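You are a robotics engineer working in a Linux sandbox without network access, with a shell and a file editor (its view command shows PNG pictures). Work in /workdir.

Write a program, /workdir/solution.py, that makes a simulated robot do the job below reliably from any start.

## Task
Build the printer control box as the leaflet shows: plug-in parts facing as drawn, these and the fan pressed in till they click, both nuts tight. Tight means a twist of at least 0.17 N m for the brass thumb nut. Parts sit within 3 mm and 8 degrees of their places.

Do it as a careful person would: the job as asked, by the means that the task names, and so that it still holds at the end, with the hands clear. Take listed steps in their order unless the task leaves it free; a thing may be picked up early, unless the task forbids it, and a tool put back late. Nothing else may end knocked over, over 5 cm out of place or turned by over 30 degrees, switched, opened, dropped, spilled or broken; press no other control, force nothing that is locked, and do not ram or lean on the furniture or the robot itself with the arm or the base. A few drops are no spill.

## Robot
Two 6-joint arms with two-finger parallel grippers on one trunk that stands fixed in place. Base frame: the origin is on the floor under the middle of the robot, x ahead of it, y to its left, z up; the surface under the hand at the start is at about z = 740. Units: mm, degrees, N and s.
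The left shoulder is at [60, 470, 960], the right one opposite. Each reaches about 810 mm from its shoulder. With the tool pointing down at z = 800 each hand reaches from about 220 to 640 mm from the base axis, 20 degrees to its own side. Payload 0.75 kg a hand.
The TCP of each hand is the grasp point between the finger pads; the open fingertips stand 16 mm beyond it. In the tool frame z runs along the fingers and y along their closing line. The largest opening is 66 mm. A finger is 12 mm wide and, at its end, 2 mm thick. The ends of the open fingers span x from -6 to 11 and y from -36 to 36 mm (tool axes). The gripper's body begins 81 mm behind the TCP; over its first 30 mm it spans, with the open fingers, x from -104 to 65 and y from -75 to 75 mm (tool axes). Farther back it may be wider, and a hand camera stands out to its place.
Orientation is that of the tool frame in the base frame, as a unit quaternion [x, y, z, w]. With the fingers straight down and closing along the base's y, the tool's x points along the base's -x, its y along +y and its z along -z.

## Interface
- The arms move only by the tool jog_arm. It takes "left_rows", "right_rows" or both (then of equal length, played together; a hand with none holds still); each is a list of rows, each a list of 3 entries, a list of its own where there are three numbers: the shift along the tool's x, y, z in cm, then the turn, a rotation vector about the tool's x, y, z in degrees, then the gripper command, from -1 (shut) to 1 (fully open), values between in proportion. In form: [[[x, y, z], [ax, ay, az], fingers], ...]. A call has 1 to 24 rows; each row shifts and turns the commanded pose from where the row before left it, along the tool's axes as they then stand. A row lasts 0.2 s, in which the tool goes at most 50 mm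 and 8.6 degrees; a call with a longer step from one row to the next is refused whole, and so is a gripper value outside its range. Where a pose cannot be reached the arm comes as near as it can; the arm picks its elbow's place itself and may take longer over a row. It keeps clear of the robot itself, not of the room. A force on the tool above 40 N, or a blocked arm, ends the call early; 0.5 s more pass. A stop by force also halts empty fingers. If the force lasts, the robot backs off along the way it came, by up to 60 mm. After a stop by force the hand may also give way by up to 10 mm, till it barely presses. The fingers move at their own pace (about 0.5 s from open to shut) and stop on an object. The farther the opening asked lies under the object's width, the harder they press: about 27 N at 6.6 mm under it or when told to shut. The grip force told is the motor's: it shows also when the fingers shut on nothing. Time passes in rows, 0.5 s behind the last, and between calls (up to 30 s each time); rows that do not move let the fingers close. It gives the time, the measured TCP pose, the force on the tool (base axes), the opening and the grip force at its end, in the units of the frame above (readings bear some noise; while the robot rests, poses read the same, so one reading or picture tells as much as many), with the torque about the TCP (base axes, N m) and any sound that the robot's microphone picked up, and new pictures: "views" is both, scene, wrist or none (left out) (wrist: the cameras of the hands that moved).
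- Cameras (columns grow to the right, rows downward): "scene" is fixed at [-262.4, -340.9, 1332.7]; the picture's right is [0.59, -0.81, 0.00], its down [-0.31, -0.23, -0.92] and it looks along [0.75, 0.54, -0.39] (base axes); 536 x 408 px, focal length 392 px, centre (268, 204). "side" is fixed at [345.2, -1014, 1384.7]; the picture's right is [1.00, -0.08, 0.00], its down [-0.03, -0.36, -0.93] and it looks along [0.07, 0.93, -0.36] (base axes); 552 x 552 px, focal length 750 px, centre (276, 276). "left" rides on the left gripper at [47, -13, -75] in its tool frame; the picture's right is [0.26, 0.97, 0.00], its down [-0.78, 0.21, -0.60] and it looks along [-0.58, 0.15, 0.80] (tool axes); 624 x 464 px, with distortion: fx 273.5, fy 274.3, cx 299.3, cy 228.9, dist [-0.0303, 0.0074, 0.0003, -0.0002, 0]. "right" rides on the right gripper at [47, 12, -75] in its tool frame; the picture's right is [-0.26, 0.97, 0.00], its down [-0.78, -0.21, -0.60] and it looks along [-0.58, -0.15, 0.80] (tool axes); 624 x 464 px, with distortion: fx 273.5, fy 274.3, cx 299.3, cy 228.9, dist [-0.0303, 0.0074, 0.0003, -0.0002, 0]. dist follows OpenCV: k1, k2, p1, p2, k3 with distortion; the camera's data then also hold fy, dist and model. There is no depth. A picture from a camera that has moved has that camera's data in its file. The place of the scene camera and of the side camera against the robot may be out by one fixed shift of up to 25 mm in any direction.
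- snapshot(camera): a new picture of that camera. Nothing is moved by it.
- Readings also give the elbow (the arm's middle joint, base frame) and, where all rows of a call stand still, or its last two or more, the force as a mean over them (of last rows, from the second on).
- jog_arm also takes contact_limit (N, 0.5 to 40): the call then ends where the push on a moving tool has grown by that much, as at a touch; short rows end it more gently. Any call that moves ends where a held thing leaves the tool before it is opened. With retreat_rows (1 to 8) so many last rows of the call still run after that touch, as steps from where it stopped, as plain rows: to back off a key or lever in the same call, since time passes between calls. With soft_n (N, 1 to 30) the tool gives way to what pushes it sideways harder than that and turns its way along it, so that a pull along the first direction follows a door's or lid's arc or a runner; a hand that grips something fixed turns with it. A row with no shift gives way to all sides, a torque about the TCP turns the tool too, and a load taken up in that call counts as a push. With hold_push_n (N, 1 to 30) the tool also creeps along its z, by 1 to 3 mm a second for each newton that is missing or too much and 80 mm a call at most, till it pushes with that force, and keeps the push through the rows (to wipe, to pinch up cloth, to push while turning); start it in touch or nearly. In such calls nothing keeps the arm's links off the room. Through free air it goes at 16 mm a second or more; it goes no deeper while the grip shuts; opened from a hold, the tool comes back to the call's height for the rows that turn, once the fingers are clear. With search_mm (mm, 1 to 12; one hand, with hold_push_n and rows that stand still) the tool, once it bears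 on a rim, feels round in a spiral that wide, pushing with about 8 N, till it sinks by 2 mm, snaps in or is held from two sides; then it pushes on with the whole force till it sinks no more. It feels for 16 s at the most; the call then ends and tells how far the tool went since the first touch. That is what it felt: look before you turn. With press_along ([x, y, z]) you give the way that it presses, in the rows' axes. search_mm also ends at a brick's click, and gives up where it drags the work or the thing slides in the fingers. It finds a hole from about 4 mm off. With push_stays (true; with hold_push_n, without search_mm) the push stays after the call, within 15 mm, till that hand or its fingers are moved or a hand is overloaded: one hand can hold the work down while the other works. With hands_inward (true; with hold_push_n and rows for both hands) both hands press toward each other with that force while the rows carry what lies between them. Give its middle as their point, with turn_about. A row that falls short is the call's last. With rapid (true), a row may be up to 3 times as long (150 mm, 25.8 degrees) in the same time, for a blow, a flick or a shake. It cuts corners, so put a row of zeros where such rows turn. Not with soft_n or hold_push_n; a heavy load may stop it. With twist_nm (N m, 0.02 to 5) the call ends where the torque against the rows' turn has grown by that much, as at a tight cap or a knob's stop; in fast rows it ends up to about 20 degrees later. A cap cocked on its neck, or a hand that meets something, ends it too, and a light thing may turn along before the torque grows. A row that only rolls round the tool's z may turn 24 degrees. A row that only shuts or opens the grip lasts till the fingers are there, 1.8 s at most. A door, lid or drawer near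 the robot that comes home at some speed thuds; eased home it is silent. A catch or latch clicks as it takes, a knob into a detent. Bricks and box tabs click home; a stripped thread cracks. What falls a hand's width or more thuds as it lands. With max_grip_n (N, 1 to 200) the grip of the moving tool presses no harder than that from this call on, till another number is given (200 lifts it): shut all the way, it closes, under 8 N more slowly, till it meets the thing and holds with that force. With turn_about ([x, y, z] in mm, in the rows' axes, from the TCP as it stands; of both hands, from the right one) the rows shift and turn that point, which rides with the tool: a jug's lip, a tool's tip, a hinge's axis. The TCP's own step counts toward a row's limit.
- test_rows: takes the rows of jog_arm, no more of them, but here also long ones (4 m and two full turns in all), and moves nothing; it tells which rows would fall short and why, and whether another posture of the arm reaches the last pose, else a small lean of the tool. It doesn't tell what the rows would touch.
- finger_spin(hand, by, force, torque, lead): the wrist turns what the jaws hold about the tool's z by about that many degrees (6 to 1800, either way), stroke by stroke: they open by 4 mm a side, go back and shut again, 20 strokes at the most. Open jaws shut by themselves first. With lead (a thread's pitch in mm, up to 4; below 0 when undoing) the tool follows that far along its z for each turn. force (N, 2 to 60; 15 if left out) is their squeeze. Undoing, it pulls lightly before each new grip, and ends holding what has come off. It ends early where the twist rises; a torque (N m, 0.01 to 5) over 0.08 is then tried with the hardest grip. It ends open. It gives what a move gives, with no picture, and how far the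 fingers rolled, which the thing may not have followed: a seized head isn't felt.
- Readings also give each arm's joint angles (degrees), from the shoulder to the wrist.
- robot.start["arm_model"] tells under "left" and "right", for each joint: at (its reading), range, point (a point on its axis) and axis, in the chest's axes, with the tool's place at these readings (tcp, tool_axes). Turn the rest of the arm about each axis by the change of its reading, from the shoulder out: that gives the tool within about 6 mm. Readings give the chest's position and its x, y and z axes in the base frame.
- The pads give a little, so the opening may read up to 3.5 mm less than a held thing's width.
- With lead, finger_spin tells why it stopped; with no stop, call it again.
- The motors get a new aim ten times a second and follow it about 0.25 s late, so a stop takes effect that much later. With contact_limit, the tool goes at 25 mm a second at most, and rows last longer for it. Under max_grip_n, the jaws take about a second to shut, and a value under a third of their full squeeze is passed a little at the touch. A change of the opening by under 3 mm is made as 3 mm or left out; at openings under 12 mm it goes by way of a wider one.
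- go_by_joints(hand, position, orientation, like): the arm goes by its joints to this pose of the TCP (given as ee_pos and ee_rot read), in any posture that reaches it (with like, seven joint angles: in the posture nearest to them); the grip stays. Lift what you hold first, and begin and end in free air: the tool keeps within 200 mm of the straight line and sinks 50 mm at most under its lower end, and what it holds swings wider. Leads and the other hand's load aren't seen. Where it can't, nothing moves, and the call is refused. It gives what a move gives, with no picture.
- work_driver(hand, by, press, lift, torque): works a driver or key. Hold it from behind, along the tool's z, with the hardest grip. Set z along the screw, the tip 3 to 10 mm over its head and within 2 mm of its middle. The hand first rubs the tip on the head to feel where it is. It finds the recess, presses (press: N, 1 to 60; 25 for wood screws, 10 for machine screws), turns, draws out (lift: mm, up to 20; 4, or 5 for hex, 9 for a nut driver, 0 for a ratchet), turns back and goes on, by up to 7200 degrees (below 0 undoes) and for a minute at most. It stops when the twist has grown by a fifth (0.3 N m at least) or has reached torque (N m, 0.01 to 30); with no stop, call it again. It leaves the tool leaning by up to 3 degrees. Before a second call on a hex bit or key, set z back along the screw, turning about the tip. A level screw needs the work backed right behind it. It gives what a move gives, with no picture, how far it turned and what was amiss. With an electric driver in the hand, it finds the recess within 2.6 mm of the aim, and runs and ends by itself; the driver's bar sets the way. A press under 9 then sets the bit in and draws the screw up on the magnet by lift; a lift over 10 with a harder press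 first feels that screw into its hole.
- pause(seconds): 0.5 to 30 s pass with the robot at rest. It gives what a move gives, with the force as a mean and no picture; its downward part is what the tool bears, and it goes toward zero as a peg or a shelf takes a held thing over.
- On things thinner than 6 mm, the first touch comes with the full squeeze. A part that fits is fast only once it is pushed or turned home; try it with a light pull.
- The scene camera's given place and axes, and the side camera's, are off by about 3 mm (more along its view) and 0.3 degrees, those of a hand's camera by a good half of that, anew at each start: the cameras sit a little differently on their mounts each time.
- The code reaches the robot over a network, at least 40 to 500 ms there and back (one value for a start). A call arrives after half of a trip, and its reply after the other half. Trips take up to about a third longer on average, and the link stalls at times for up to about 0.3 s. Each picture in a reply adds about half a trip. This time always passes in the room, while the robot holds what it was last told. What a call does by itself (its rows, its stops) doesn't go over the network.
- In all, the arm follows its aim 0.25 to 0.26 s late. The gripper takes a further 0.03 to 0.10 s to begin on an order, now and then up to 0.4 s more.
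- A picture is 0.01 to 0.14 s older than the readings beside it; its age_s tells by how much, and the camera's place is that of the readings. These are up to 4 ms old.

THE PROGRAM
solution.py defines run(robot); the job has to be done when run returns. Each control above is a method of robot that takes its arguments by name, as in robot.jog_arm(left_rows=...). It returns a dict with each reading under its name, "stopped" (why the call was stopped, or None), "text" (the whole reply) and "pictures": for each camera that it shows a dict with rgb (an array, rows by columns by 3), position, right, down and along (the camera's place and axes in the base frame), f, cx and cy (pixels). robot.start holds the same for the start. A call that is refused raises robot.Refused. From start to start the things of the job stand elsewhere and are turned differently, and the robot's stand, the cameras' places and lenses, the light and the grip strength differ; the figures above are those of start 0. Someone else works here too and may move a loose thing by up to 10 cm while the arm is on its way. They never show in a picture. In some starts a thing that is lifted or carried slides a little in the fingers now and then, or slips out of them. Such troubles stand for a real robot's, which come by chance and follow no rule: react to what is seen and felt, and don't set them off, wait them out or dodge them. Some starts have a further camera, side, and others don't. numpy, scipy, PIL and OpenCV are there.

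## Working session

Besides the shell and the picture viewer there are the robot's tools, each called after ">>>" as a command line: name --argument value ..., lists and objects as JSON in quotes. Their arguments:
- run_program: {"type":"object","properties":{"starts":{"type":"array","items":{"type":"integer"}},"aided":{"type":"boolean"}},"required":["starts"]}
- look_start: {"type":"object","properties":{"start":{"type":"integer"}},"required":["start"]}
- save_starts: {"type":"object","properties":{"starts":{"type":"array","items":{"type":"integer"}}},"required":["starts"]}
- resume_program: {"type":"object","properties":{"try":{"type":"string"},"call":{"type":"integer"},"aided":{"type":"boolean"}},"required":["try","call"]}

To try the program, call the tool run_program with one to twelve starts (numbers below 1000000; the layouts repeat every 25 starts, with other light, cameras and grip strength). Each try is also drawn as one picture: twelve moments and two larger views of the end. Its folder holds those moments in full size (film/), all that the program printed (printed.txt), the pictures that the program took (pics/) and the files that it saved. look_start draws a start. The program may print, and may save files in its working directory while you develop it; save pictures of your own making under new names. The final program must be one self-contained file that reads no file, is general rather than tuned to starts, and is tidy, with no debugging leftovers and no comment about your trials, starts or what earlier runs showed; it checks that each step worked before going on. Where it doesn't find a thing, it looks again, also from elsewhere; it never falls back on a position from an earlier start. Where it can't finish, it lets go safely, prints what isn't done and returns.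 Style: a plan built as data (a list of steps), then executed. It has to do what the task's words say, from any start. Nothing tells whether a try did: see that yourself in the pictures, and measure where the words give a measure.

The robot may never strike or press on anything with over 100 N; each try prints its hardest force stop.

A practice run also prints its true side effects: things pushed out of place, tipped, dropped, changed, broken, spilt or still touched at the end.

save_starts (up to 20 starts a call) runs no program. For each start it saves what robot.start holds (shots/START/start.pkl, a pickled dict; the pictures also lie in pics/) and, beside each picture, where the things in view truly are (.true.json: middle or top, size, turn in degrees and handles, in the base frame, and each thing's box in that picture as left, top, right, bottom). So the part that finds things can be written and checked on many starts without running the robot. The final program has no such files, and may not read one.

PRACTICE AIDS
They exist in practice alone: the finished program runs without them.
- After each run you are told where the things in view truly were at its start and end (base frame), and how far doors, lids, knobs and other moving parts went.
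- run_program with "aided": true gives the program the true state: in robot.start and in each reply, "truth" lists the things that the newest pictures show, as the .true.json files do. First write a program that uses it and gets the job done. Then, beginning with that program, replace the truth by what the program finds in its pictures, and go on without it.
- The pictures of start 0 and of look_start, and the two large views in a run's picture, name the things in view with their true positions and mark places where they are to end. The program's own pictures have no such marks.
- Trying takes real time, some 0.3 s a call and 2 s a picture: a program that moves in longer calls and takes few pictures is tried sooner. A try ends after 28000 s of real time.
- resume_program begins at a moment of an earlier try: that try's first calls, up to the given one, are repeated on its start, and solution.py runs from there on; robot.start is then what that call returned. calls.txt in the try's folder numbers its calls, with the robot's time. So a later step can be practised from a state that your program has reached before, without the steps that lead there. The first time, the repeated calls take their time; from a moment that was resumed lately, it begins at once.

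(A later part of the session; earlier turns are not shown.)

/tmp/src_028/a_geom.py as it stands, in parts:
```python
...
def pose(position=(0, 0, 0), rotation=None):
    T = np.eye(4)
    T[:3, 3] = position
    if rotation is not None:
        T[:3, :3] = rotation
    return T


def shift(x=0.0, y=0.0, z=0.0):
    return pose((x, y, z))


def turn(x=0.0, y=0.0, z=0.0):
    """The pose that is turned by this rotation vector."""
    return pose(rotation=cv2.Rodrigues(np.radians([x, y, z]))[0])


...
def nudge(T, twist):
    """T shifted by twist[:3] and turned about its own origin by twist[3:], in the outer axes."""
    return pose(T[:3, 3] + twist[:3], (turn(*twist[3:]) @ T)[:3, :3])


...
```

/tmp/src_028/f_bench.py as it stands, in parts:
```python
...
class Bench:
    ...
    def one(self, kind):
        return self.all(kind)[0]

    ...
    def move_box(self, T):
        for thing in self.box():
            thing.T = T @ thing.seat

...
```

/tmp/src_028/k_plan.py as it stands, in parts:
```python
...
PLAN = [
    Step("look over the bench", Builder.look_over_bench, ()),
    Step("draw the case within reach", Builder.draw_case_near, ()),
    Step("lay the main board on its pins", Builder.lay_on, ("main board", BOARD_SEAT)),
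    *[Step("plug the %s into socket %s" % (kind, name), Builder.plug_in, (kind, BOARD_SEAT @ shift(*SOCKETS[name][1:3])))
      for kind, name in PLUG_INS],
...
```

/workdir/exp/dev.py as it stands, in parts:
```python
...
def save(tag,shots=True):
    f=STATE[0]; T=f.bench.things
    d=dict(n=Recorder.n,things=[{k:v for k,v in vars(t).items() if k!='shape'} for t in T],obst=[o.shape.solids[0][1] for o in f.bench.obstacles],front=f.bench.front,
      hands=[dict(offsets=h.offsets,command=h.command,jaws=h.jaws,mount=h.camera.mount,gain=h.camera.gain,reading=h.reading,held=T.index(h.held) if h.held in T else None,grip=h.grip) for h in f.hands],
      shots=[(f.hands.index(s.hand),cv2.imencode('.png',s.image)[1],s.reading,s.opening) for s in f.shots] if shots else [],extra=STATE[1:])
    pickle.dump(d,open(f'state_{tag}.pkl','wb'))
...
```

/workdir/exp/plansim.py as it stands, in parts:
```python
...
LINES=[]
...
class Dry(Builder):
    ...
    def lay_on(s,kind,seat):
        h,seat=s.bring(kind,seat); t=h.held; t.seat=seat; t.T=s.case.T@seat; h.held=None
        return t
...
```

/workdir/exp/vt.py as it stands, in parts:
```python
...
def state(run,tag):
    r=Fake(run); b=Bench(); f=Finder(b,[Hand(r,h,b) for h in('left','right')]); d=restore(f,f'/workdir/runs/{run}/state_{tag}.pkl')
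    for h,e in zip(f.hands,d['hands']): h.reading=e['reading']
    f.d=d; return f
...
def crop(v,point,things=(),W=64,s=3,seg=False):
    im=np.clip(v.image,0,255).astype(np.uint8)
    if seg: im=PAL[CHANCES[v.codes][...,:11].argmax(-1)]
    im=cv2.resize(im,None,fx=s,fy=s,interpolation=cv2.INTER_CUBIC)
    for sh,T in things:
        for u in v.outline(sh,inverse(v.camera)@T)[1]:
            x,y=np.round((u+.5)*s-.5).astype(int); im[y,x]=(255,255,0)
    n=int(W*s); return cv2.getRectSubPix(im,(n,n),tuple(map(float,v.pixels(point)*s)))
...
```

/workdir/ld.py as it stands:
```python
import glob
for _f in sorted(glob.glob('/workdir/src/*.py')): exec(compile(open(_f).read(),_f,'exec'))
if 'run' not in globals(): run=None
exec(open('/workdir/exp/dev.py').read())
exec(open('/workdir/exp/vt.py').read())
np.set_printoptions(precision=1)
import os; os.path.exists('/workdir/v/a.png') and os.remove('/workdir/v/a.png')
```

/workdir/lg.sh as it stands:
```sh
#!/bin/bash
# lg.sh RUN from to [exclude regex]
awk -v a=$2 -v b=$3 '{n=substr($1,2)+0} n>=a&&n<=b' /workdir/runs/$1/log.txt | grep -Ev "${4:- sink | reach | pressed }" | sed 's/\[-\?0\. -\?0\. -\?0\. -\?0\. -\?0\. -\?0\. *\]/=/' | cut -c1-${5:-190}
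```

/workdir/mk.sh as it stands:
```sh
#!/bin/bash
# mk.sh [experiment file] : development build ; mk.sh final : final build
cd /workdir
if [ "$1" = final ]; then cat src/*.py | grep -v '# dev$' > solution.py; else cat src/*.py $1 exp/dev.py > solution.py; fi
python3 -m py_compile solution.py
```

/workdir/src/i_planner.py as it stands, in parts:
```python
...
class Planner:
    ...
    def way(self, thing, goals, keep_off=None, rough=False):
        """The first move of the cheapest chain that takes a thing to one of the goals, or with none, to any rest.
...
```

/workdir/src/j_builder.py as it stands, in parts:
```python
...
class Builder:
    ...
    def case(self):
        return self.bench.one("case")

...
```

View /workdir/runs/027_start14/film.png

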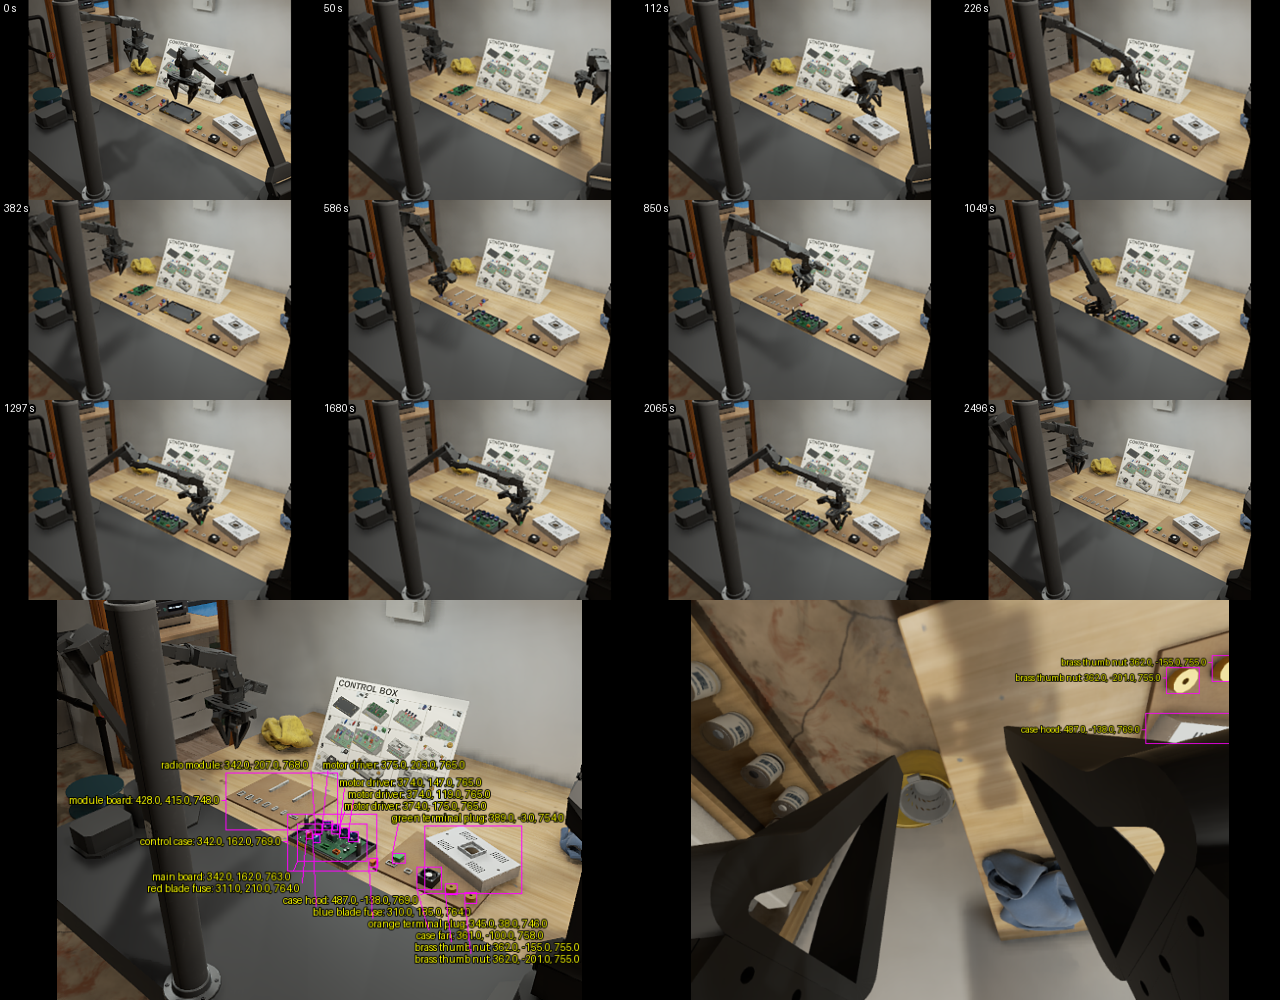

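```bash
cd /workdir && awk 'NR>=740{printf "%s", ($4=="jog_arm"?"J":$4=="go_by_joints"?"g":$4=="snapshot"?"S":$4=="pause"?"":"?"); if (NR%100==0) printf "\n%d ",NR}' runs/027_start14/calls.txt; echo; awk 'NR>=740&&NR<900{printf "%s", ($4=="jog_arm"?"J":$4=="go_by_joints"?"g":$4=="snapshot"?"S":$4=="pause"?"":"?"); if (NR%100==0) printf "\n%d ",NR}' runs/028_start14/calls.txt; ./lg.sh 028_start14 765 781 'xxx' 300 | head; cat /tmp/ps1.txt | cut -c1-300
```

```text
JJgJgggJJSJggggSgggggJgggSJJSggggggggJggggSJJJSJJJSJS
800 JSJSJSJJSJJJSJJJSJSJSJSJSJJSJJSJggSggJgggSJSggggggJgggSJJSJgSgggJggSJSgggggggJgg
900 gSJJSJggSgJgggSJSggggggJgggSJJSJgSggJgggSJSggggggJgggSJJSJgSgJgggSJSgggggggggJgggSJJ
1000 SJggggSgggJgggSJSgggggggJgggSJJSJJSJggSggJggSJSgggJgggSJJSJggSggggJgggSJSgggJgggSJJ
1100 SJggSgggJgggSJSggggggJgggSJJSJggSgJgggSJSgggggggggJgggSJJSJggggSggggJggSJSggggggJgggSJ
1200 JSJggggSggggJgggSJSgggggggJgggSJJSJJSJgSggggJgggSJSgggggggJgggSJJSJggSgggggJgggSJSggg
1300 ggggJgggSJJSJggSgggggJgggSJSgggggggJgggSJJSJgggSggJgggSJSggggggJggggSJJSJggSggJggggSJ
1400 SggggggJggggSJJSJggSggggJgggSJSggggggJgggSJJSJJSJgSgJgggSJSggggggJgggSJJSJgggSggggJggg
1500 SJSgggggggJgggSJJSJggSggJgggSJSgggggggJgggSJJSJggSgggJgggSJSgggggggJgggSJJSJgggSggJgg
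1600 gSJSggggggggJgggSJJSJgggSgggggJgggSJSggggggggJgggSJJSJJSJgSggggJgggSJSggggggJgggSJJSJ
1700 ggSggJgggSJSggggggJggggSJJSJggSgJgggSJSggggggJgggSJJSJgSggggJgggSJSgggggggJgggSJJSJgg
1800 gggSgggJggSJSggggggJgggSJJSJggSggJgggSJSgggggggJgggSJJSJJSJgSggggJgggSJSggggggJgggSJJ
1900 SJggSgggJgggSJSggggggJgggSJJSJgSgggJgggSJSggggggJgggSJJSJggSgJgggSJSggggggJgggSJJSJg
2000 gSggggJggSJSgggggggJgggSJJSJgggggSggJgggSJSggggggJgggSJ
SJSgSggggggggSJJJJJJgJgggSJJJJSJggSgggJgggSJJSgggggg
800 ggJgggSJJJSJgSggggJggSJJSgggggggJgggSJJJSJggggSgggggJgggSJJSgSgggggggggSJJJgJgggSJJJS#770 released True [0. -1. 0.9] yaw179 tilt4 case[349, 160]-90
#770 == STEP 10 plug the green plug into socket POWER
#770 way green plug 91 5.79 [('right', 21, 8, 10, [400, -14, 754], 90), ('left', 21, 39, 50, [399, 8, 748], 0), ('left', 12, 4, 4, [314, 153, 753], 0)] 41
#776 see green plug 0.79 0.93 [-0.3 -1.5 -1.8 0.3 -1.4 0. ] 1.67
#779 reach 1 [-0.3 -0.1 0.1] [-0.3 0.4] [-0.3 0.4]
#781 see green plug 0.82 0.89 [-0.4 0.2 -0.2 -0.3 0. 0.4] 1.13
10 (610, 110) None moves 30 [('hood', 'r', 24, 24, True)] steep 6 [] 19 s
```

```bash
cd /workdir && export OMP_NUM_THREADS=1 && cat > exp/n6.py <<'E'
exec(open('/workdir/exp/plansim.py').read().split("if __name__")[0])
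for seed in range(int(sys.argv[1]),int(sys.argv[2])):
    rng=np.random.default_rng(seed)
    f=state('028_start14',10); f.shots=[]; b=f.bench; B=Dry(f); LINES.clear()
    b.move_box(shift(342-B.case.T[0,3],162-B.case.T[1,3],0)@B.case.T)
    bias=rng.normal(0,1,3)*(2.5,2.5,2.5)
    def sd(h,goal,rest):
        e=bias+rng.normal(0,1,3)*(.5,.5,1); h.held.T=nudge(rest,np.r_[e[:2],0,0,0,e[2]]); h.held=None
    B.set_down=sd; t=time.time()
    try: B.lay_on(*PLAN[10].details); r='ok'
    except Trouble as e: r=str(e)
    print(seed,bias,r,len(B.moves),int(time.time()-t),flush=True)
    if r!='ok': print('\n'.join(l[:200] for l in LINES[-3:]))
E
python3 exp/n6.py 0 14; cat /tmp/ps1.txt | cut -c1-300
```

```text
0 [ 0.3 -0.3  1.6] ok 3 2
1 [0.9 2.1 0.8] ok 3 2
2 [ 0.5 -1.3 -1. ] ok 3 2
3 [ 5.1 -6.4  1. ] ok 3 2
4 [-1.6 -0.4  4.2] ok 3 2
5 [-2.  -3.3 -0.6] ok 3 2
6 [ 2.6  4.4 -6.4] ok 3 2
7 [ 0.   0.7 -0.7] ok 3 2
8 [-4.3 -3.3 -3.4] ok 3 2
9 [-2.   0.6 -4.1] ok 3 2
10 [-2.8 -1.8 -2. ] ok 3 2
11 [0.1 3.4 3.1] ok 3 2
12 [-0.   2.6  1.9] ok 3 2
13 [ 4.6 -7.7  2.4] ok 3 2
10 (610, 110) None moves 30 [('hood', 'r', 24, 24, True)] steep 6 [] 19 s
0 (610, 110) None moves 32 [] steep 5 ['FAIL s10 no hand could get a grip on the green plug [([634, -24, 754], 91)]'] 22 s
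2 (610, 110) None moves 32 [('hood', 'r', 24, 25, True)] steep 6 [] 21 s
```

```bash
cd /workdir && export OMP_NUM_THREADS=1 && cat > exp/n6.py <<'E'
exec(open('/workdir/exp/plansim.py').read().split("if __name__")[0])
f=state('028_start14',10); f.shots=[]; b=f.bench; b.move_box(shift(342-b.one('case').T[0,3],162-b.one('case').T[1,3],0)@b.one('case').T)
p=b.one('green plug'); print(p.middle,p.T[:3,:3])
N=0
for tilt in ((90,0),(-90,0)):
  for yaw in range(0,360,10):
    rng=np.random.default_rng(yaw); B=Dry(f); LINES.clear(); b.tried.clear(); p.seat=None
    if hasattr(b,'rested'): b.rested.clear()
    p.T=shift(389,-3,754)@turn(z=yaw)@turn(*tilt)@pose(-p.shape.middle)
    bias=rng.normal(0,1,3)*(2,2,2)
    def sd(h,goal,rest):
        e=bias+rng.normal(0,1,3)*(.5,.5,1); h.held.T=nudge(rest,np.r_[e[:2],0,0,0,e[2]]); h.held=None
    B.set_down=sd; t=time.time()
    try: B.lay_on(*PLAN[10].details); r='ok'
    except Trouble as e: r=str(e)
    print(len(B.moves),end=' ',flush=True)
    if r!='ok': print(tilt,yaw,r); print('\n'.join(l[:200] for l in LINES[-3:]))
E
python3 exp/n6.py; cat /tmp/ps1.txt | cut -c1-300
```

```text
[395.8   1.6 754.3] [[-0.2  0.   1. ]
 [ 1.   0.   0.2]
 [-0.   1.  -0. ]]
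2 2 2 2 2 2 3 3 3 3 3 3 3 2 2 2 2 2 2 2 2 2 2 2 2 2 2 2 2 2 2 2 2 3 2 2 2 2 2 2 2 2 2 2 2 2 2 2 2 2 3 3 2 2 2 2 2 2 2 2 3 3 3 3 3 3 3 2 2 2 2 2 10 (610, 110) None moves 30 [('hood', 'r', 24, 24, True)] steep 6 [] 19 s
0 (610, 110) None moves 32 [] steep 5 ['FAIL s10 no hand could get a grip on the green plug [([634, -24, 754], 91)]'] 22 s
2 (610, 110) None moves 32 [('hood', 'r', 24, 25, True)] steep 6 [] 21 s
4 (610, 110) None moves 29 [] steep 5 [] 22 s
3 (610, 110) None moves 28 [('hood', 'r', 19, 19, True)] steep 6 ['FAIL s15 no hand could get a grip on the nut [([648, -11, 748], 15)]'] 17 s
11 (610, 110) None moves 26 [('hood', 'r', 22, 24, True)] steep 5 [] 11 s
5 (610, 110) None moves 29 [('hood', 'r', 24, 24, True)] steep 6 [] 16 s
6 (610, 110) None moves 31 [('hood', 'r', 19, 20, True)] steep 4 [] 15 s
7 (610, 110) None moves 28 [('hood', 'r', 35, 34, True)] steep 4 [] 13 s
8 (610, 110) None moves 30 [('hood', 'r', 34, 35, True)] steep 4 [] 17 s
9 (610, 110) None moves 30 [('hood', 'r', 24, 24, True)] steep 7 [] 21 s
1 (610, 110) None moves 28 [('hood', 'r', 34, 34, True)] steep 3 [] 15 s
```

```bash
cd /workdir && ./lg.sh 028_start15 886 915 'reach|sink|pressed' 230; echo; ./lg.sh 028_start14 669 695 'reach|sink|pressed' 230; echo; ./lg.sh 028_start13 737 830 'reach|sink|pressed|in hand|grip' 230; echo;  ./lg.sh 028_start19 1104 1130 'reach|sink|pressed' 230; echo; ./lg.sh 028_start19 752 775 'sink|pressed' 230
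```

```text
#886 released True [0. 0. 0.9] yaw-180 tilt1 case[349, 110]-90
#886 == STEP 10 plug the green plug into socket POWER
#886 way green plug 107 5.93 [('right', 21, 11, 10, [374, -28, 746], 90), ('right', 21, 45, 45, [352, -16, 740], 0), ('left', 21, 4, 4, [319, 103, 753], 0)] 170
#891 see green plug 0.35 0.86 [-0.8 -0.8 2.1 -1.4 1. -2.5] -2.47
#904 search green plug [392. -16. 753.] [('green plug', 0.79, 0.92, 952)]
#904 halo 0.00 -0.57
#907 front green plug [0. -9.8] 1
#907 TROUBLE the green plug was not where it had been
#911 way green plug 67 2.82 [('right', 21, 33, 35, [352, -16, 740], 0), ('left', 21, 4, 4, [319, 101, 753], 0)] 4

#669 released True [0. 0. 0.9] yaw179 tilt0 case[349, 159]-90
#669 == STEP 9 plug the blue fuse into socket 15A
#669 way blue fuse 87 7.16 [('left', 19, 32, 55, [292, 296, 740], 0), ('left', 19, 0, 0, [316, 185, 753], 0)] 130
#673 see blue fuse 0.05 0.13 [1. 0.5 -0.1 -0. 0.2 1.5] 0.06
#686 search blue fuse [260. 272. 753.] [('driver', 0.33, 0.52, 119), ('blue fuse', 0.83, 0.69, 455)]
#686 halo 0.00 -21.84
#686 TROUBLE the blue fuse was not where it had been
#690 way blue fuse 90 7.62 [('left', 19, 40, 50, [292, 296, 740], 0), ('left', 19, 0, 0, [316, 185, 753], 0)] 139
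#694 see blue fuse 0.82 0.80 [1. 0.8 -0. -0.2 0.1 -0.2] 0.03

#737 released True [-1.4 0. 0.4] yaw0 tilt3 case[450, 113]-90
#737 == STEP 8 plug the red fuse into socket 10A
#737 way red fuse 88 10.59 [('left', 19, 8, 9, [560, 203, 742], 90), ('left', 19, 39, 50, [556, 212, 740], 0), ('left', 19, 0, 0, [416, 164, 753], 0)] 158
#741 see red fuse 0.96 0.87 [-1.2 0.5 -1. 1.7 -0.4 0.7] 0.88
#745 see red fuse 0.92 0.90 [0.1 -0.2 -0.5 0. -0.3 0. ] 0.89
#769 see red fuse 0.99 0.82 [0. -0.2 -0.5 3.7 2.1 0.2] 0.65
#769 way red fuse 90 4.98 [('left', 19, 39, 50, [556, 212, 740], 0), ('left', 19, 0, 0, [416, 164, 753], 0)] 19
#774 see red fuse 0.94 0.92 [1.3 -1.8 -0.8 2.2 1.4 -0. ] 0.89
#778 see red fuse 0.91 0.93 [-0.4 -0.3 -0.7 0.3 0.2 -0.2] 1.20
#804 see red fuse 0.46 0.54 [1.5 -2.5 -1. -2.4 -0.1 -2.7] 1.13
#804 way red fuse 0 0.00 [('left', 19, 0, 0, [416, 164, 753], 0)] 2
#809 see red fuse 0.16 0.03 [1.8 -5. -0.6 0.8 0.1 1.3] 0.70
#822 search red fuse [568. 192. 753.] [('red fuse', 0.83, 0.65, 396)]
#822 halo 0.00 -38.15
#822 TROUBLE the red fuse was not where it had been
#826 way red fuse 89 8.12 [('left', 19, 10, 10, [452, 239, 742], 90), ('left', 19, 39, 50, [556, 212, 740], 0), ('left', 19, 0, 0, [415, 164, 753], 0)] 127
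#830 see red fuse 0.78 0.89 [-1.6 1. 0. 0.4 0.2 -1. ] 0.03

#1104 released True [-0.7 0.6 0.9] yaw-1 tilt0 case[353, 111]-89
#1104 == STEP 12 put the hood on
#1104 way hood 0 1.34 [('right', 46, 24, 24, [349, 111, 756], 0)] 2
#1108 box main board 0.69 0.93 [0.2 -1.5 -0. 0.2 0.3 0.3]
#1112 see hood 0.40 0.74 [4.3 -4.7 -1. 0.3 0.1 -0. ] 1.74
#1118 see hood 0.35 0.72 [0.2 1.6 -0.1 0. -0.2 0. ] 1.93
#1125 TROUBLE the hood was not where it had been
#1129 way hood 0 1.32 [('right', 46, 25, 24, [348, 109, 756], 0)] 2

#752 released True [0.8 0.6 0.9] yaw179 tilt6 case[352, 112]-89
#752 == STEP 9 plug the blue fuse into socket 15A
#752 way blue fuse 90 11.48 [('left', 19, 9, 10, [331, 291, 742], 90), ('left', 19, 45, 45, [340, 296, 740], 0), ('left', 19, 0, 0, [317, 135, 753], 0)] 160
#756 see blue fuse 0.72 0.85 [-0.8 0.5 -1.4 -0.9 1.3 0. ] 1.40
#758 reach 1 [0.4 -0.3 -0.5] [-0.6 -0.2] [1.8 1.3]
#760 see blue fuse 0.75 0.86 [0.4 0. -0.2 -0.4 -0.1 0.4] 0.89
#762 TROUBLE the left hand met something on its way
#771 way blue fuse 90 14.48 [('left', 19, 9, 10, [331, 291, 742], 90), ('left', 19, 45, 45, [340, 296, 740], 0), ('left', 19, 0, 0, [316, 134, 753], 0)] 158
#775 see blue fuse 0.71 0.79 [-0.7 0.4 -1.1 -1.2 1.1 0.2] 1.04
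```

```bash
cd /workdir && python3 -c "
from PIL import Image
im=Image.open('runs/027_start19/film.png'); print(im.size); im.crop((0,600,1280,1000)).save('v/a.png')"; awk 'NR>=480&&NR<800{printf "%s", ($4=="jog_arm"?"J":$4=="go_by_joints"?"g":$4=="snapshot"?"S":$4=="pause"?"":"?"); if (NR%100==0) printf "\n%d ",NR}' runs/027_start19/calls.txt; echo; grep -h "radio" runs/02[2458]_*/log.txt | grep -E "entered|released|pressed home" | cut -d' ' -f2- | cut -c1-70 | grep entered | awk '{print $3,$5,$6,$7,$8,$9}' | tr '\n' ';'
```

```text
(1280, 1000)
SggJggSJJSgggggggJ
500 gggSJJSJgSggJgggSJSggSgggggggJJJJJJgJgggJJSJggggSgJgggSJSggSggggggggggJgggJSJggggggggggg
600 JgggJSJSJSJSJSJSJSJSJSJJSJSJJSJJSJSJSJJSJSJSJSJSJSJSJJSJSJSJSJSJSJSJJS
700 JSJSJJSJSJSJSJJSJSJSJJSJSJJSJJSJSJSJSJSJSJSJJSJSJSJSJSJSJSJJSJSJSJJSJ
2.84 [-0.4 0. 2.4] yaw-0 tilt1;2.01 [-0.4 0. 4.4] yaw-0 tilt1;0.02 [0.4 0. 6.4] yaw0 tilt1;1.72 [-0.4 -0. 4.4] yaw-0 tilt1;-0.89 [-1.6 0. 5.4] yaw-0 tilt4;1.63 [0.4 0. 4.4] yaw-0 tilt1;0.13 [0.4 0. 6.4] yaw0 tilt0;0.25 [-0.6 0. 4.4] yaw-1 tilt1;0.73 [-0.4 0. 5.4] yaw1 tilt1;1.85 [-0.4 -0. 3.4] yaw2 tilt1;1.38 [-0.4 -0. 4.4] yaw-0 tilt1;5.05 [9. 2.1 -0.6] yaw-4 tilt6;2.26 [0.6 0. 3.4] yaw0 tilt1;0.37 [-0.6 0. 4.4] yaw0 tilt3;1.92 [-0.4 -1. 4.4] yaw-1 tilt1;0.85 [-0.6 0. 5.4] yaw0 tilt0;3.37 [0.6 -0. 2.4] yaw-1 tilt2;1.39 [0.4 0. 4.4] yaw-0 tilt1;2.37 [-0.6 0. 3.4] yaw0 tilt1;2.96 [-0.4 0. 3.4] yaw1 tilt1;0.95 [0.6 0. 4.4] yaw0 tilt1;0.57 [-0.4 0. 5.4] yaw-0 tilt1;1.94 [-0.4 -0. 4.4] yaw-0 tilt1;3.06 [-0.6 0. 2.4] yaw0 tilt1;1.93 [-0.4 -0. 4.4] yaw0 tilt1;1.77 [-0.4 0. 4.4] yaw-0 tilt2;2.03 [-0.4 -0. 4.4] yaw0 tilt1;1.95 [-1.4 -0. 4.4] yaw-0 tilt3;2.31 [-0.4 0. 3.4] yaw0 tilt1;2.59 [-0.4 -0. 3.4] yaw1 tilt1;2.17 [0.4 -1. 4.4] yaw-1 tilt3;1.78 [-0.4 0. 4.4] yaw0 tilt1;1.59 [1.4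 0. 4.4] yaw0 tilt4;1.95 [0.6 1. 4.4] yaw1 tilt2;
```

View /workdir/v/a.png

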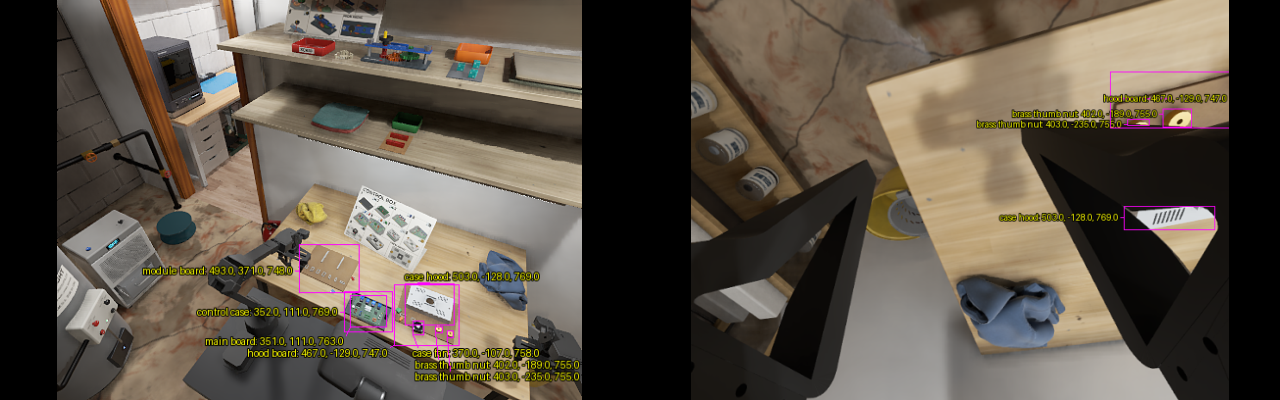

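```bash
cd /workdir && export OMP_NUM_THREADS=1 && cat > exp/n7.py <<'E'
exec(open('/workdir/exp/plansim.py').read().split("if __name__")[0])
f=state('028_start14',10); f.shots=[]; b=f.bench; b.move_box(shift(342-b.one('case').T[0,3],162-b.one('case').T[1,3],0)@b.one('case').T)
p=b.one('green plug')
for tilt in ((90,0),):
  for yaw in range(0,360,30):
    rng=np.random.default_rng(yaw); B=Dry(f); LINES.clear(); b.tried.clear(); p.seat=None
    if hasattr(b,'rested'): b.rested.clear()
    p.T=shift(396,0,754)@turn(z=yaw)@turn(*tilt)@pose(-p.shape.middle)
    for _ in range(2):
        w=B.planner.way(p,[B.case.T@PLAN[10].details[1]]); b.tried.append(p.T@w.grasp)
    try: B.lay_on(*PLAN[10].details); r='ok'
    except Trouble as e: r=str(e)
    print(len(B.moves),r,end='; ',flush=True)
E
python3 exp/n7.py; echo; awk 'NR>=528&&NR<615{printf "%s:%s ", $1,($4=="jog_arm"?"J":$4=="go_by_joints"?"g":$4=="snapshot"?"S":$4=="pause"?"p":"?")}' runs/027_start19/calls.txt
```

```text
3 ok; 3 ok; 3 ok; 3 ok; 3 ok; 3 ok; 3 ok; 3 ok; 3 ok; 2 ok; 2 ok; 3 ok; 
528:S 529:g 530:g 531:g 532:g 533:g 534:g 535:g 536:J 537:J 538:J 539:J 540:J 541:J 542:g 543:J 544:g 545:g 546:g 547:J 548:J 549:p 550:S 551:J 552:g 553:g 554:g 555:g 556:p 557:S 558:g 559:J 560:g 561:g 562:g 563:p 564:S 565:J 566:p 567:S 568:g 569:g 570:p 571:S 572:g 573:g 574:g 575:g 576:g 577:g 578:g 579:g 580:g 581:g 582:J 583:g 584:g 585:g 586:J 587:p 588:S 589:J 590:g 591:g 592:g 593:g 594:g 595:g 596:g 597:g 598:g 599:g 600:g 601:J 602:g 603:g 604:g 605:J 606:p 607:S 608:J 609:p 610:S 611:J 612:p 613:S 614:J 
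```

```bash
cd /workdir && export OMP_NUM_THREADS=1 && sed -i 's/p.T=shift(396,0,754)/p.T=shift(389,-3,754)/; s/range(0,360,30)/range(0,360,15)/; s/for _ in range(2):/for _ in range(1+(yaw%30>0)):/' exp/n7.py && python3 exp/n7.py; echo; cat /tmp/ps1.txt | grep -c .;  grep FAIL /tmp/ps1.txt | cut -c1-300
```

```text
2 ok; 3 ok; 2 ok; 3 ok; 3 ok; 3 ok; 3 ok; 3 ok; 3 ok; 3 ok; 2 ok; 3 ok; 2 ok; 3 ok; 3 ok; 3 ok; 2 ok; 4 ok; 2 ok; 3 ok; 2 ok; 3 ok; 3 ok; 3 ok; 
21
0 (610, 110) None moves 32 [] steep 5 ['FAIL s10 no hand could get a grip on the green plug [([634, -24, 754], 91)]'] 22 s
3 (610, 110) None moves 28 [('hood', 'r', 19, 19, True)] steep 6 ['FAIL s15 no hand could get a grip on the nut [([648, -11, 748], 15)]'] 17 s
14 (610, 110) None moves 23 [] steep 4 ['FAIL s8 no hand could get a grip on the red fuse [([599, 236, 748], 93)]'] 50 s
0 (610, 160) None moves 28 [('hood', 'r', 20, 19, True)] steep 8 ['FAIL s10 no hand could get a grip on the green plug [([634, 25, 754], 91)]', 'FAIL s11 no hand could get a grip on the orange plug [([603, 1, 754], 90)]'] 24 s
```

```bash
cd /workdir && cat > solution.py <<'E'
def run(robot):
    r = robot.pause(seconds=0.5)
    print(r["left_ee_pos"], r["left_opening"], r["left_finger_force"])
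    for cam in ("left", "scene"):
        r = robot.snapshot(camera=cam)
        print([(t["name"], t["centre"], t.get("yaw"), t.get("tilt")) for t in r.get("truth", []) if "radio" in t["name"] or "board" in t["name"]])
E
```

```text
(no output)
```

>>> resume_program --try "027_start19" --call 610 --aided true

```text
start 19: the program ran to its end; ended at 856 s after 3 calls; force stops 0; side effects: none; picture: runs/029_start19/film.png
truly, at the start (base frame, mm): main board middle [533.0, 413.0, 767.0], turned -94.0 degrees; case hood middle [503.0, -128.0, 769.0], turned -89.0 degrees; motor driver middle [452.0, 412.0, 756.0], turned 101.0 degrees; motor driver middle [391.0, 444.0, 756.0], turned -91.0 degrees; motor driver middle [355.0, 388.0, 749.0], turned -179.0 degrees; motor driver middle [373.0, 259.0, 752.0], turned 140.0 degrees; red blade fuse middle [478.0, 243.0, 746.0], turned -97.0 degrees; blue blade fuse middle [368.0, 295.0, 743.0], turned 156.0 degrees; green terminal plug middle [411.0, -12.0, 754.0], turned -29.0 degrees; orange terminal plug middle [376.0, -33.0, 754.0], turned 165.0 degrees; radio module middle [422.0, 277.0, 762.0], turned -91.0 degrees; case fan middle [370.0, -107.0, 758.0], turned 9.0 degrees; brass thumb nut middle [402.0, -189.0, 755.0], turned -89.0 degrees; brass thumb nut middle [403.0, -235.0, 755.0], turned -89.0 degrees; module board middle [485.0, 378.0, 748.0], turned -91.0 degrees; hood board middle [467.0, -129.0, 747.0], turned -89.0 degrees
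truly, at the end (base frame, mm): main board middle [351.0, 111.0, 763.0], turned -90.0 degrees; case hood middle [503.0, -128.0, 769.0], turned -89.0 degrees; motor driver middle [383.0, 126.0, 765.0], turned -89.0 degrees; motor driver middle [383.0, 98.0, 765.0], turned -89.0 degrees; motor driver middle [384.0, 70.0, 765.0], turned -90.0 degrees; motor driver middle [383.0, 154.0, 765.0], turned -89.0 degrees; blue blade fuse middle [368.0, 295.0, 743.0], turned 156.0 degrees; green terminal plug middle [411.0, -12.0, 754.0], turned -29.0 degrees; orange terminal plug middle [376.0, -33.0, 754.0], turned 165.0 degrees; radio module middle [353.0, 155.0, 765.0], turned -90.0 degrees; case fan middle [370.0, -107.0, 758.0], turned 9.0 degrees; brass thumb nut middle [402.0, -189.0, 755.0], turned -89.0 degrees; brass thumb nut middle [403.0, -235.0, 755.0], turned -89.0 degrees; control case middle [352.0, 111.0, 769.0], turned -90.0 degrees; hood board middle [467.0, -129.0, 747.0], turned -89.0 degrees; module board middle [493.0, 371.0, 748.0], turned -91.0 degrees
[313.0, 81.8, 889.2] 65.9 0.0
[('main board', [351.0, 111.0, 763.0], -90.0, 0), ('radio module', [353.0, 155.0, 765.0], -90.0, 45), ('hood board', [467.0, -129.0, 747.0], -89.0, 0)]
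[('main board', [351.0, 111.0, 763.0], -90.0, 0), ('radio module', [353.0, 155.0, 765.0], -90.0, 45), ('hood board', [467.0, -129.0, 747.0], -89.0, 0)]
```

```bash
cd /workdir && ls runs/029_start19 runs/029_start19/pics | head -30; ls runs/029_start19/pics | wc -l; cat rv.py
```

```text
runs/029_start19:
calls.txt
film
film.png
pics
printed.txt
solution.py

runs/029_start19/pics:
662_left.json
662_left.png
664_left.json
664_left.png
665_scene.json
665_scene.png
6
# rv.py cols scale run:n,n ... : raw pictures by file number (scale<1: whole picture, else the middle)
import sys,glob,cv2,numpy as np
s=float(sys.argv[2]); c=int(sys.argv[1]); L=[]
for a in sys.argv[3:]:
    r,ns=a.split(':')
    for n in ns.split(','):
        im=cv2.imread(glob.glob(f'/workdir/runs/{r}/pics/{int(n):03d}_*.png')[0]); im=im if s<1 else im[60:300,170:450]
        im=cv2.resize(im,None,fx=s,fy=s,interpolation=cv2.INTER_AREA if s<1 else cv2.INTER_CUBIC); cv2.putText(im,r[9:]+':'+n,(2,12),0,.45,(0,255,255),1); L.append(im)
L+=[L[0]*0]*(-len(L)%c)
cv2.imwrite('/workdir/v/a.png',np.vstack([np.hstack(L[i:i+c]) for i in range(0,len(L),c)]))
```

```bash
cd /workdir && tail -5 runs/029_start19/calls.txt && python3 rv.py 1 2.5 029_start19:664; grep -c . /tmp/ps1.txt; grep FAIL /tmp/ps1.txt | cut -c1-300
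```

```text
609 854.8 s pause
610 854.9 s snapshot
611 856.1 s pause
612 856.2 s snapshot
613 856.4 s snapshot
77
0 (610, 110) None moves 32 [] steep 5 ['FAIL s10 no hand could get a grip on the green plug [([634, -24, 754], 91)]'] 22 s
3 (610, 110) None moves 28 [('hood', 'r', 19, 19, True)] steep 6 ['FAIL s15 no hand could get a grip on the nut [([648, -11, 748], 15)]'] 17 s
14 (610, 110) None moves 23 [] steep 4 ['FAIL s8 no hand could get a grip on the red fuse [([599, 236, 748], 93)]'] 50 s
0 (610, 160) None moves 28 [('hood', 'r', 20, 19, True)] steep 8 ['FAIL s10 no hand could get a grip on the green plug [([634, 25, 754], 91)]', 'FAIL s11 no hand could get a grip on the orange plug [([603, 1, 754], 90)]'] 24 s
3 (610, 160) None moves 31 [('hood', 'r', 34, 34, True), ('hood', 'r', 0, 0, True)] steep 6 ['FAIL s15 no hand could get a grip on the nut [([648, 38, 748], 15)]'] 19 s
11 (610, 160) None moves 27 [('hood', 'r', 27, 29, True), ('hood', 'r', 0, 0, True), ('hood', 'r', 0, 0, True)] steep 5 ['FAIL s12 no hand could get a grip on the hood [([608, -340, 761], 0)]'] 11 s
5 (610, 160) None moves 30 [('hood', 'r', 34, 34, True), ('hood', 'r', 0, 0, True), ('hood', 'r', 0, 0, True)] steep 7 ['FAIL s12 no hand could get a grip on the hood [([592, -296, 761], 0)]'] 18 s
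7 (610, 160) None moves 28 [('hood', 'r', 40, 39, True), ('hood', 'r', 0, 0, True), ('hood', 'r', 0, 0, True)] steep 6 ['FAIL s12 no hand could get a grip on the hood [([608, -340, 761], 0)]'] 12 s
9 (610, 160) None moves 29 [('hood', 'r', 34, 34, True), ('hood', 'r', 0, 0, True), ('hood', 'r', 0, 0, True)] steep 6 ['FAIL s12 no hand could get a grip on the hood [([572, -288, 761], 0)]'] 19 s
15 (610, 160) None moves 30 [('hood', 'r', 34, 34, True), ('hood', 'r', 0, 0, True)] steep 5 ['FAIL s11 no hand could get a grip on the orange plug [([630, 7, 754], 89)]'] 15 s
19 (610, 160) None moves 30 [('hood', 'r', 34, 35, True), ('hood', 'r', 0, 0, True), ('hood', 'r', 0, 0, True)] steep 4 ['FAIL s12 no hand could get a grip on the hood [([592, -296, 761], 0)]'] 14 s
21 (610, 160) None moves 30 [] steep 7 ['FAIL s12 no hand could get a grip on the hood [([648, -17, 765], 3)]'] 15 s
```

View /workdir/runs/029_start19/pics/664_left.png

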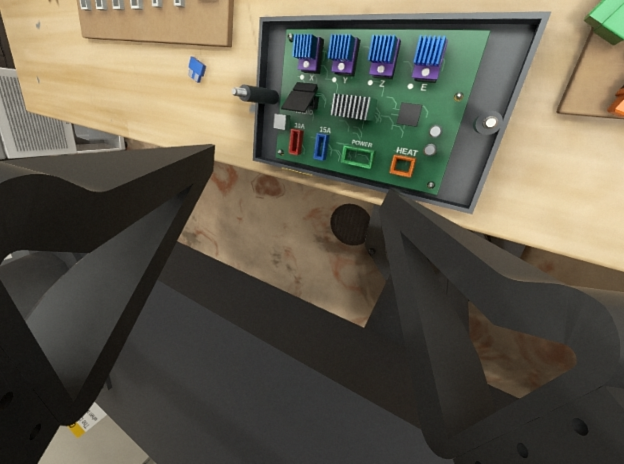

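>>> resume_program --try "027_start19" --call 571 --aided true

```text
start 19: the program ran to its end; ended at 821 s after 3 calls; force stops 0; side effects: cb radio is still touched; picture: runs/030_start19/film.png
truly, at the start (base frame, mm): main board middle [533.0, 413.0, 767.0], turned -94.0 degrees; case hood middle [503.0, -128.0, 769.0], turned -89.0 degrees; motor driver middle [452.0, 412.0, 756.0], turned 101.0 degrees; motor driver middle [391.0, 444.0, 756.0], turned -91.0 degrees; motor driver middle [355.0, 388.0, 749.0], turned -179.0 degrees; motor driver middle [373.0, 259.0, 752.0], turned 140.0 degrees; red blade fuse middle [478.0, 243.0, 746.0], turned -97.0 degrees; blue blade fuse middle [368.0, 295.0, 743.0], turned 156.0 degrees; green terminal plug middle [411.0, -12.0, 754.0], turned -29.0 degrees; orange terminal plug middle [376.0, -33.0, 754.0], turned 165.0 degrees; radio module middle [422.0, 277.0, 762.0], turned -91.0 degrees; case fan middle [370.0, -107.0, 758.0], turned 9.0 degrees; brass thumb nut middle [402.0, -189.0, 755.0], turned -89.0 degrees; brass thumb nut middle [403.0, -235.0, 755.0], turned -89.0 degrees; module board middle [485.0, 378.0, 748.0], turned -91.0 degrees; hood board middle [467.0, -129.0, 747.0], turned -89.0 degrees
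truly, at the end (base frame, mm): main board middle [352.0, 111.0, 763.0], turned -90.0 degrees; case hood middle [503.0, -128.0, 769.0], turned -89.0 degrees; motor driver middle [384.0, 125.0, 765.0], turned -90.0 degrees; motor driver middle [384.0, 97.0, 765.0], turned -90.0 degrees; motor driver middle [384.0, 69.0, 765.0], turned -90.0 degrees; motor driver middle [384.0, 153.0, 765.0], turned -90.0 degrees; blue blade fuse middle [368.0, 295.0, 743.0], turned 156.0 degrees; radio module middle [354.0, 157.0, 777.0], turned -91.0 degrees; case fan middle [370.0, -107.0, 758.0], turned 9.0 degrees; brass thumb nut middle [402.0, -189.0, 755.0], turned -89.0 degrees; brass thumb nut middle [403.0, -235.0, 755.0], turned -89.0 degrees; control case middle [352.0, 111.0, 769.0], turned -90.0 degrees; module board middle [493.0, 371.0, 748.0], turned -91.0 degrees; hood board middle [467.0, -129.0, 747.0], turned -89.0 degrees; control box leaflet middle [783.0, 167.0, 873.0], turned -102.0 degrees
[349.3, 156.3, 796.4] 19.8 31.1
[('main board', [352.0, 111.0, 763.0], -90.0, 0), ('radio module', [354.0, 157.0, 777.0], -91.0, 17), ('module board', [493.0, 371.0, 748.0], -91.0, 0)]
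[('main board', [352.0, 111.0, 763.0], -90.0, 0), ('radio module', [354.0, 157.0, 777.0], -91.0, 17), ('module board', [493.0, 371.0, 748.0], -91.0, 0)]
```

>>> resume_program --try "027_start19" --call 557 --aided true

```text
start 19: the program ran to its end; ended at 807 s after 3 calls; force stops 0; side effects: none; picture: runs/031_start19/film.png
truly, at the start (base frame, mm): main board middle [533.0, 413.0, 767.0], turned -94.0 degrees; case hood middle [503.0, -128.0, 769.0], turned -89.0 degrees; motor driver middle [452.0, 412.0, 756.0], turned 101.0 degrees; motor driver middle [391.0, 444.0, 756.0], turned -91.0 degrees; motor driver middle [355.0, 388.0, 749.0], turned -179.0 degrees; motor driver middle [373.0, 259.0, 752.0], turned 140.0 degrees; red blade fuse middle [478.0, 243.0, 746.0], turned -97.0 degrees; blue blade fuse middle [368.0, 295.0, 743.0], turned 156.0 degrees; green terminal plug middle [411.0, -12.0, 754.0], turned -29.0 degrees; orange terminal plug middle [376.0, -33.0, 754.0], turned 165.0 degrees; radio module middle [422.0, 277.0, 762.0], turned -91.0 degrees; case fan middle [370.0, -107.0, 758.0], turned 9.0 degrees; brass thumb nut middle [402.0, -189.0, 755.0], turned -89.0 degrees; brass thumb nut middle [403.0, -235.0, 755.0], turned -89.0 degrees; module board middle [485.0, 378.0, 748.0], turned -91.0 degrees; hood board middle [467.0, -129.0, 747.0], turned -89.0 degrees
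truly, at the end (base frame, mm): main board middle [352.0, 111.0, 763.0], turned -90.0 degrees; case hood middle [503.0, -128.0, 769.0], turned -89.0 degrees; motor driver middle [384.0, 69.0, 765.0], turned -90.0 degrees; red blade fuse middle [480.0, 233.0, 746.0], turned -94.0 degrees; blue blade fuse middle [368.0, 295.0, 743.0], turned 156.0 degrees; radio module middle [424.0, 271.0, 761.0], turned -91.0 degrees; case fan middle [370.0, -107.0, 758.0], turned 9.0 degrees; brass thumb nut middle [402.0, -189.0, 755.0], turned -89.0 degrees; brass thumb nut middle [403.0, -235.0, 755.0], turned -89.0 degrees; module board middle [493.0, 371.0, 748.0], turned -91.0 degrees; control case middle [352.0, 111.0, 769.0], turned -90.0 degrees; control box leaflet middle [783.0, 167.0, 873.0], turned -102.0 degrees; hood board middle [467.0, -129.0, 747.0], turned -89.0 degrees
[415.3, 274.2, 788.2] 31.7 0.0
[('main board', [352.0, 111.0, 763.0], -90.0, 0), ('radio module', [424.0, 271.0, 761.0], -91.0, 31), ('module board', [493.0, 371.0, 748.0], -91.0, 0), ('hood board', [467.0, -129.0, 747.0], -89.0, 0)]
[('main board', [352.0, 111.0, 763.0], -90.0, 0), ('radio module', [424.0, 271.0, 761.0], -91.0, 31), ('module board', [493.0, 371.0, 748.0], -91.0, 0), ('hood board', [467.0, -129.0, 747.0], -89.0, 0)]
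```

```bash
cd /workdir && ls runs/030_start19/pics runs/031_start19/pics && python3 - <<'E'
import cv2,glob,numpy as np
L=[]
for r in ('031','030'):
    im=cv2.imread(sorted(glob.glob(f'/workdir/runs/{r}_start19/pics/*_left.png'))[-1]); L.append(cv2.resize(im[40:300,170:450],None,fx=2.2,fy=2.2,interpolation=cv2.INTER_CUBIC))
cv2.imwrite('/workdir/v/a.png',np.hstack(L))
E
```

```text
runs/030_start19/pics:
622_left.json
622_left.png
624_left.json
624_left.png
625_scene.json
625_scene.png

runs/031_start19/pics:
607_left.json
607_left.png
609_left.json
609_left.png
610_scene.json
610_scene.png
```

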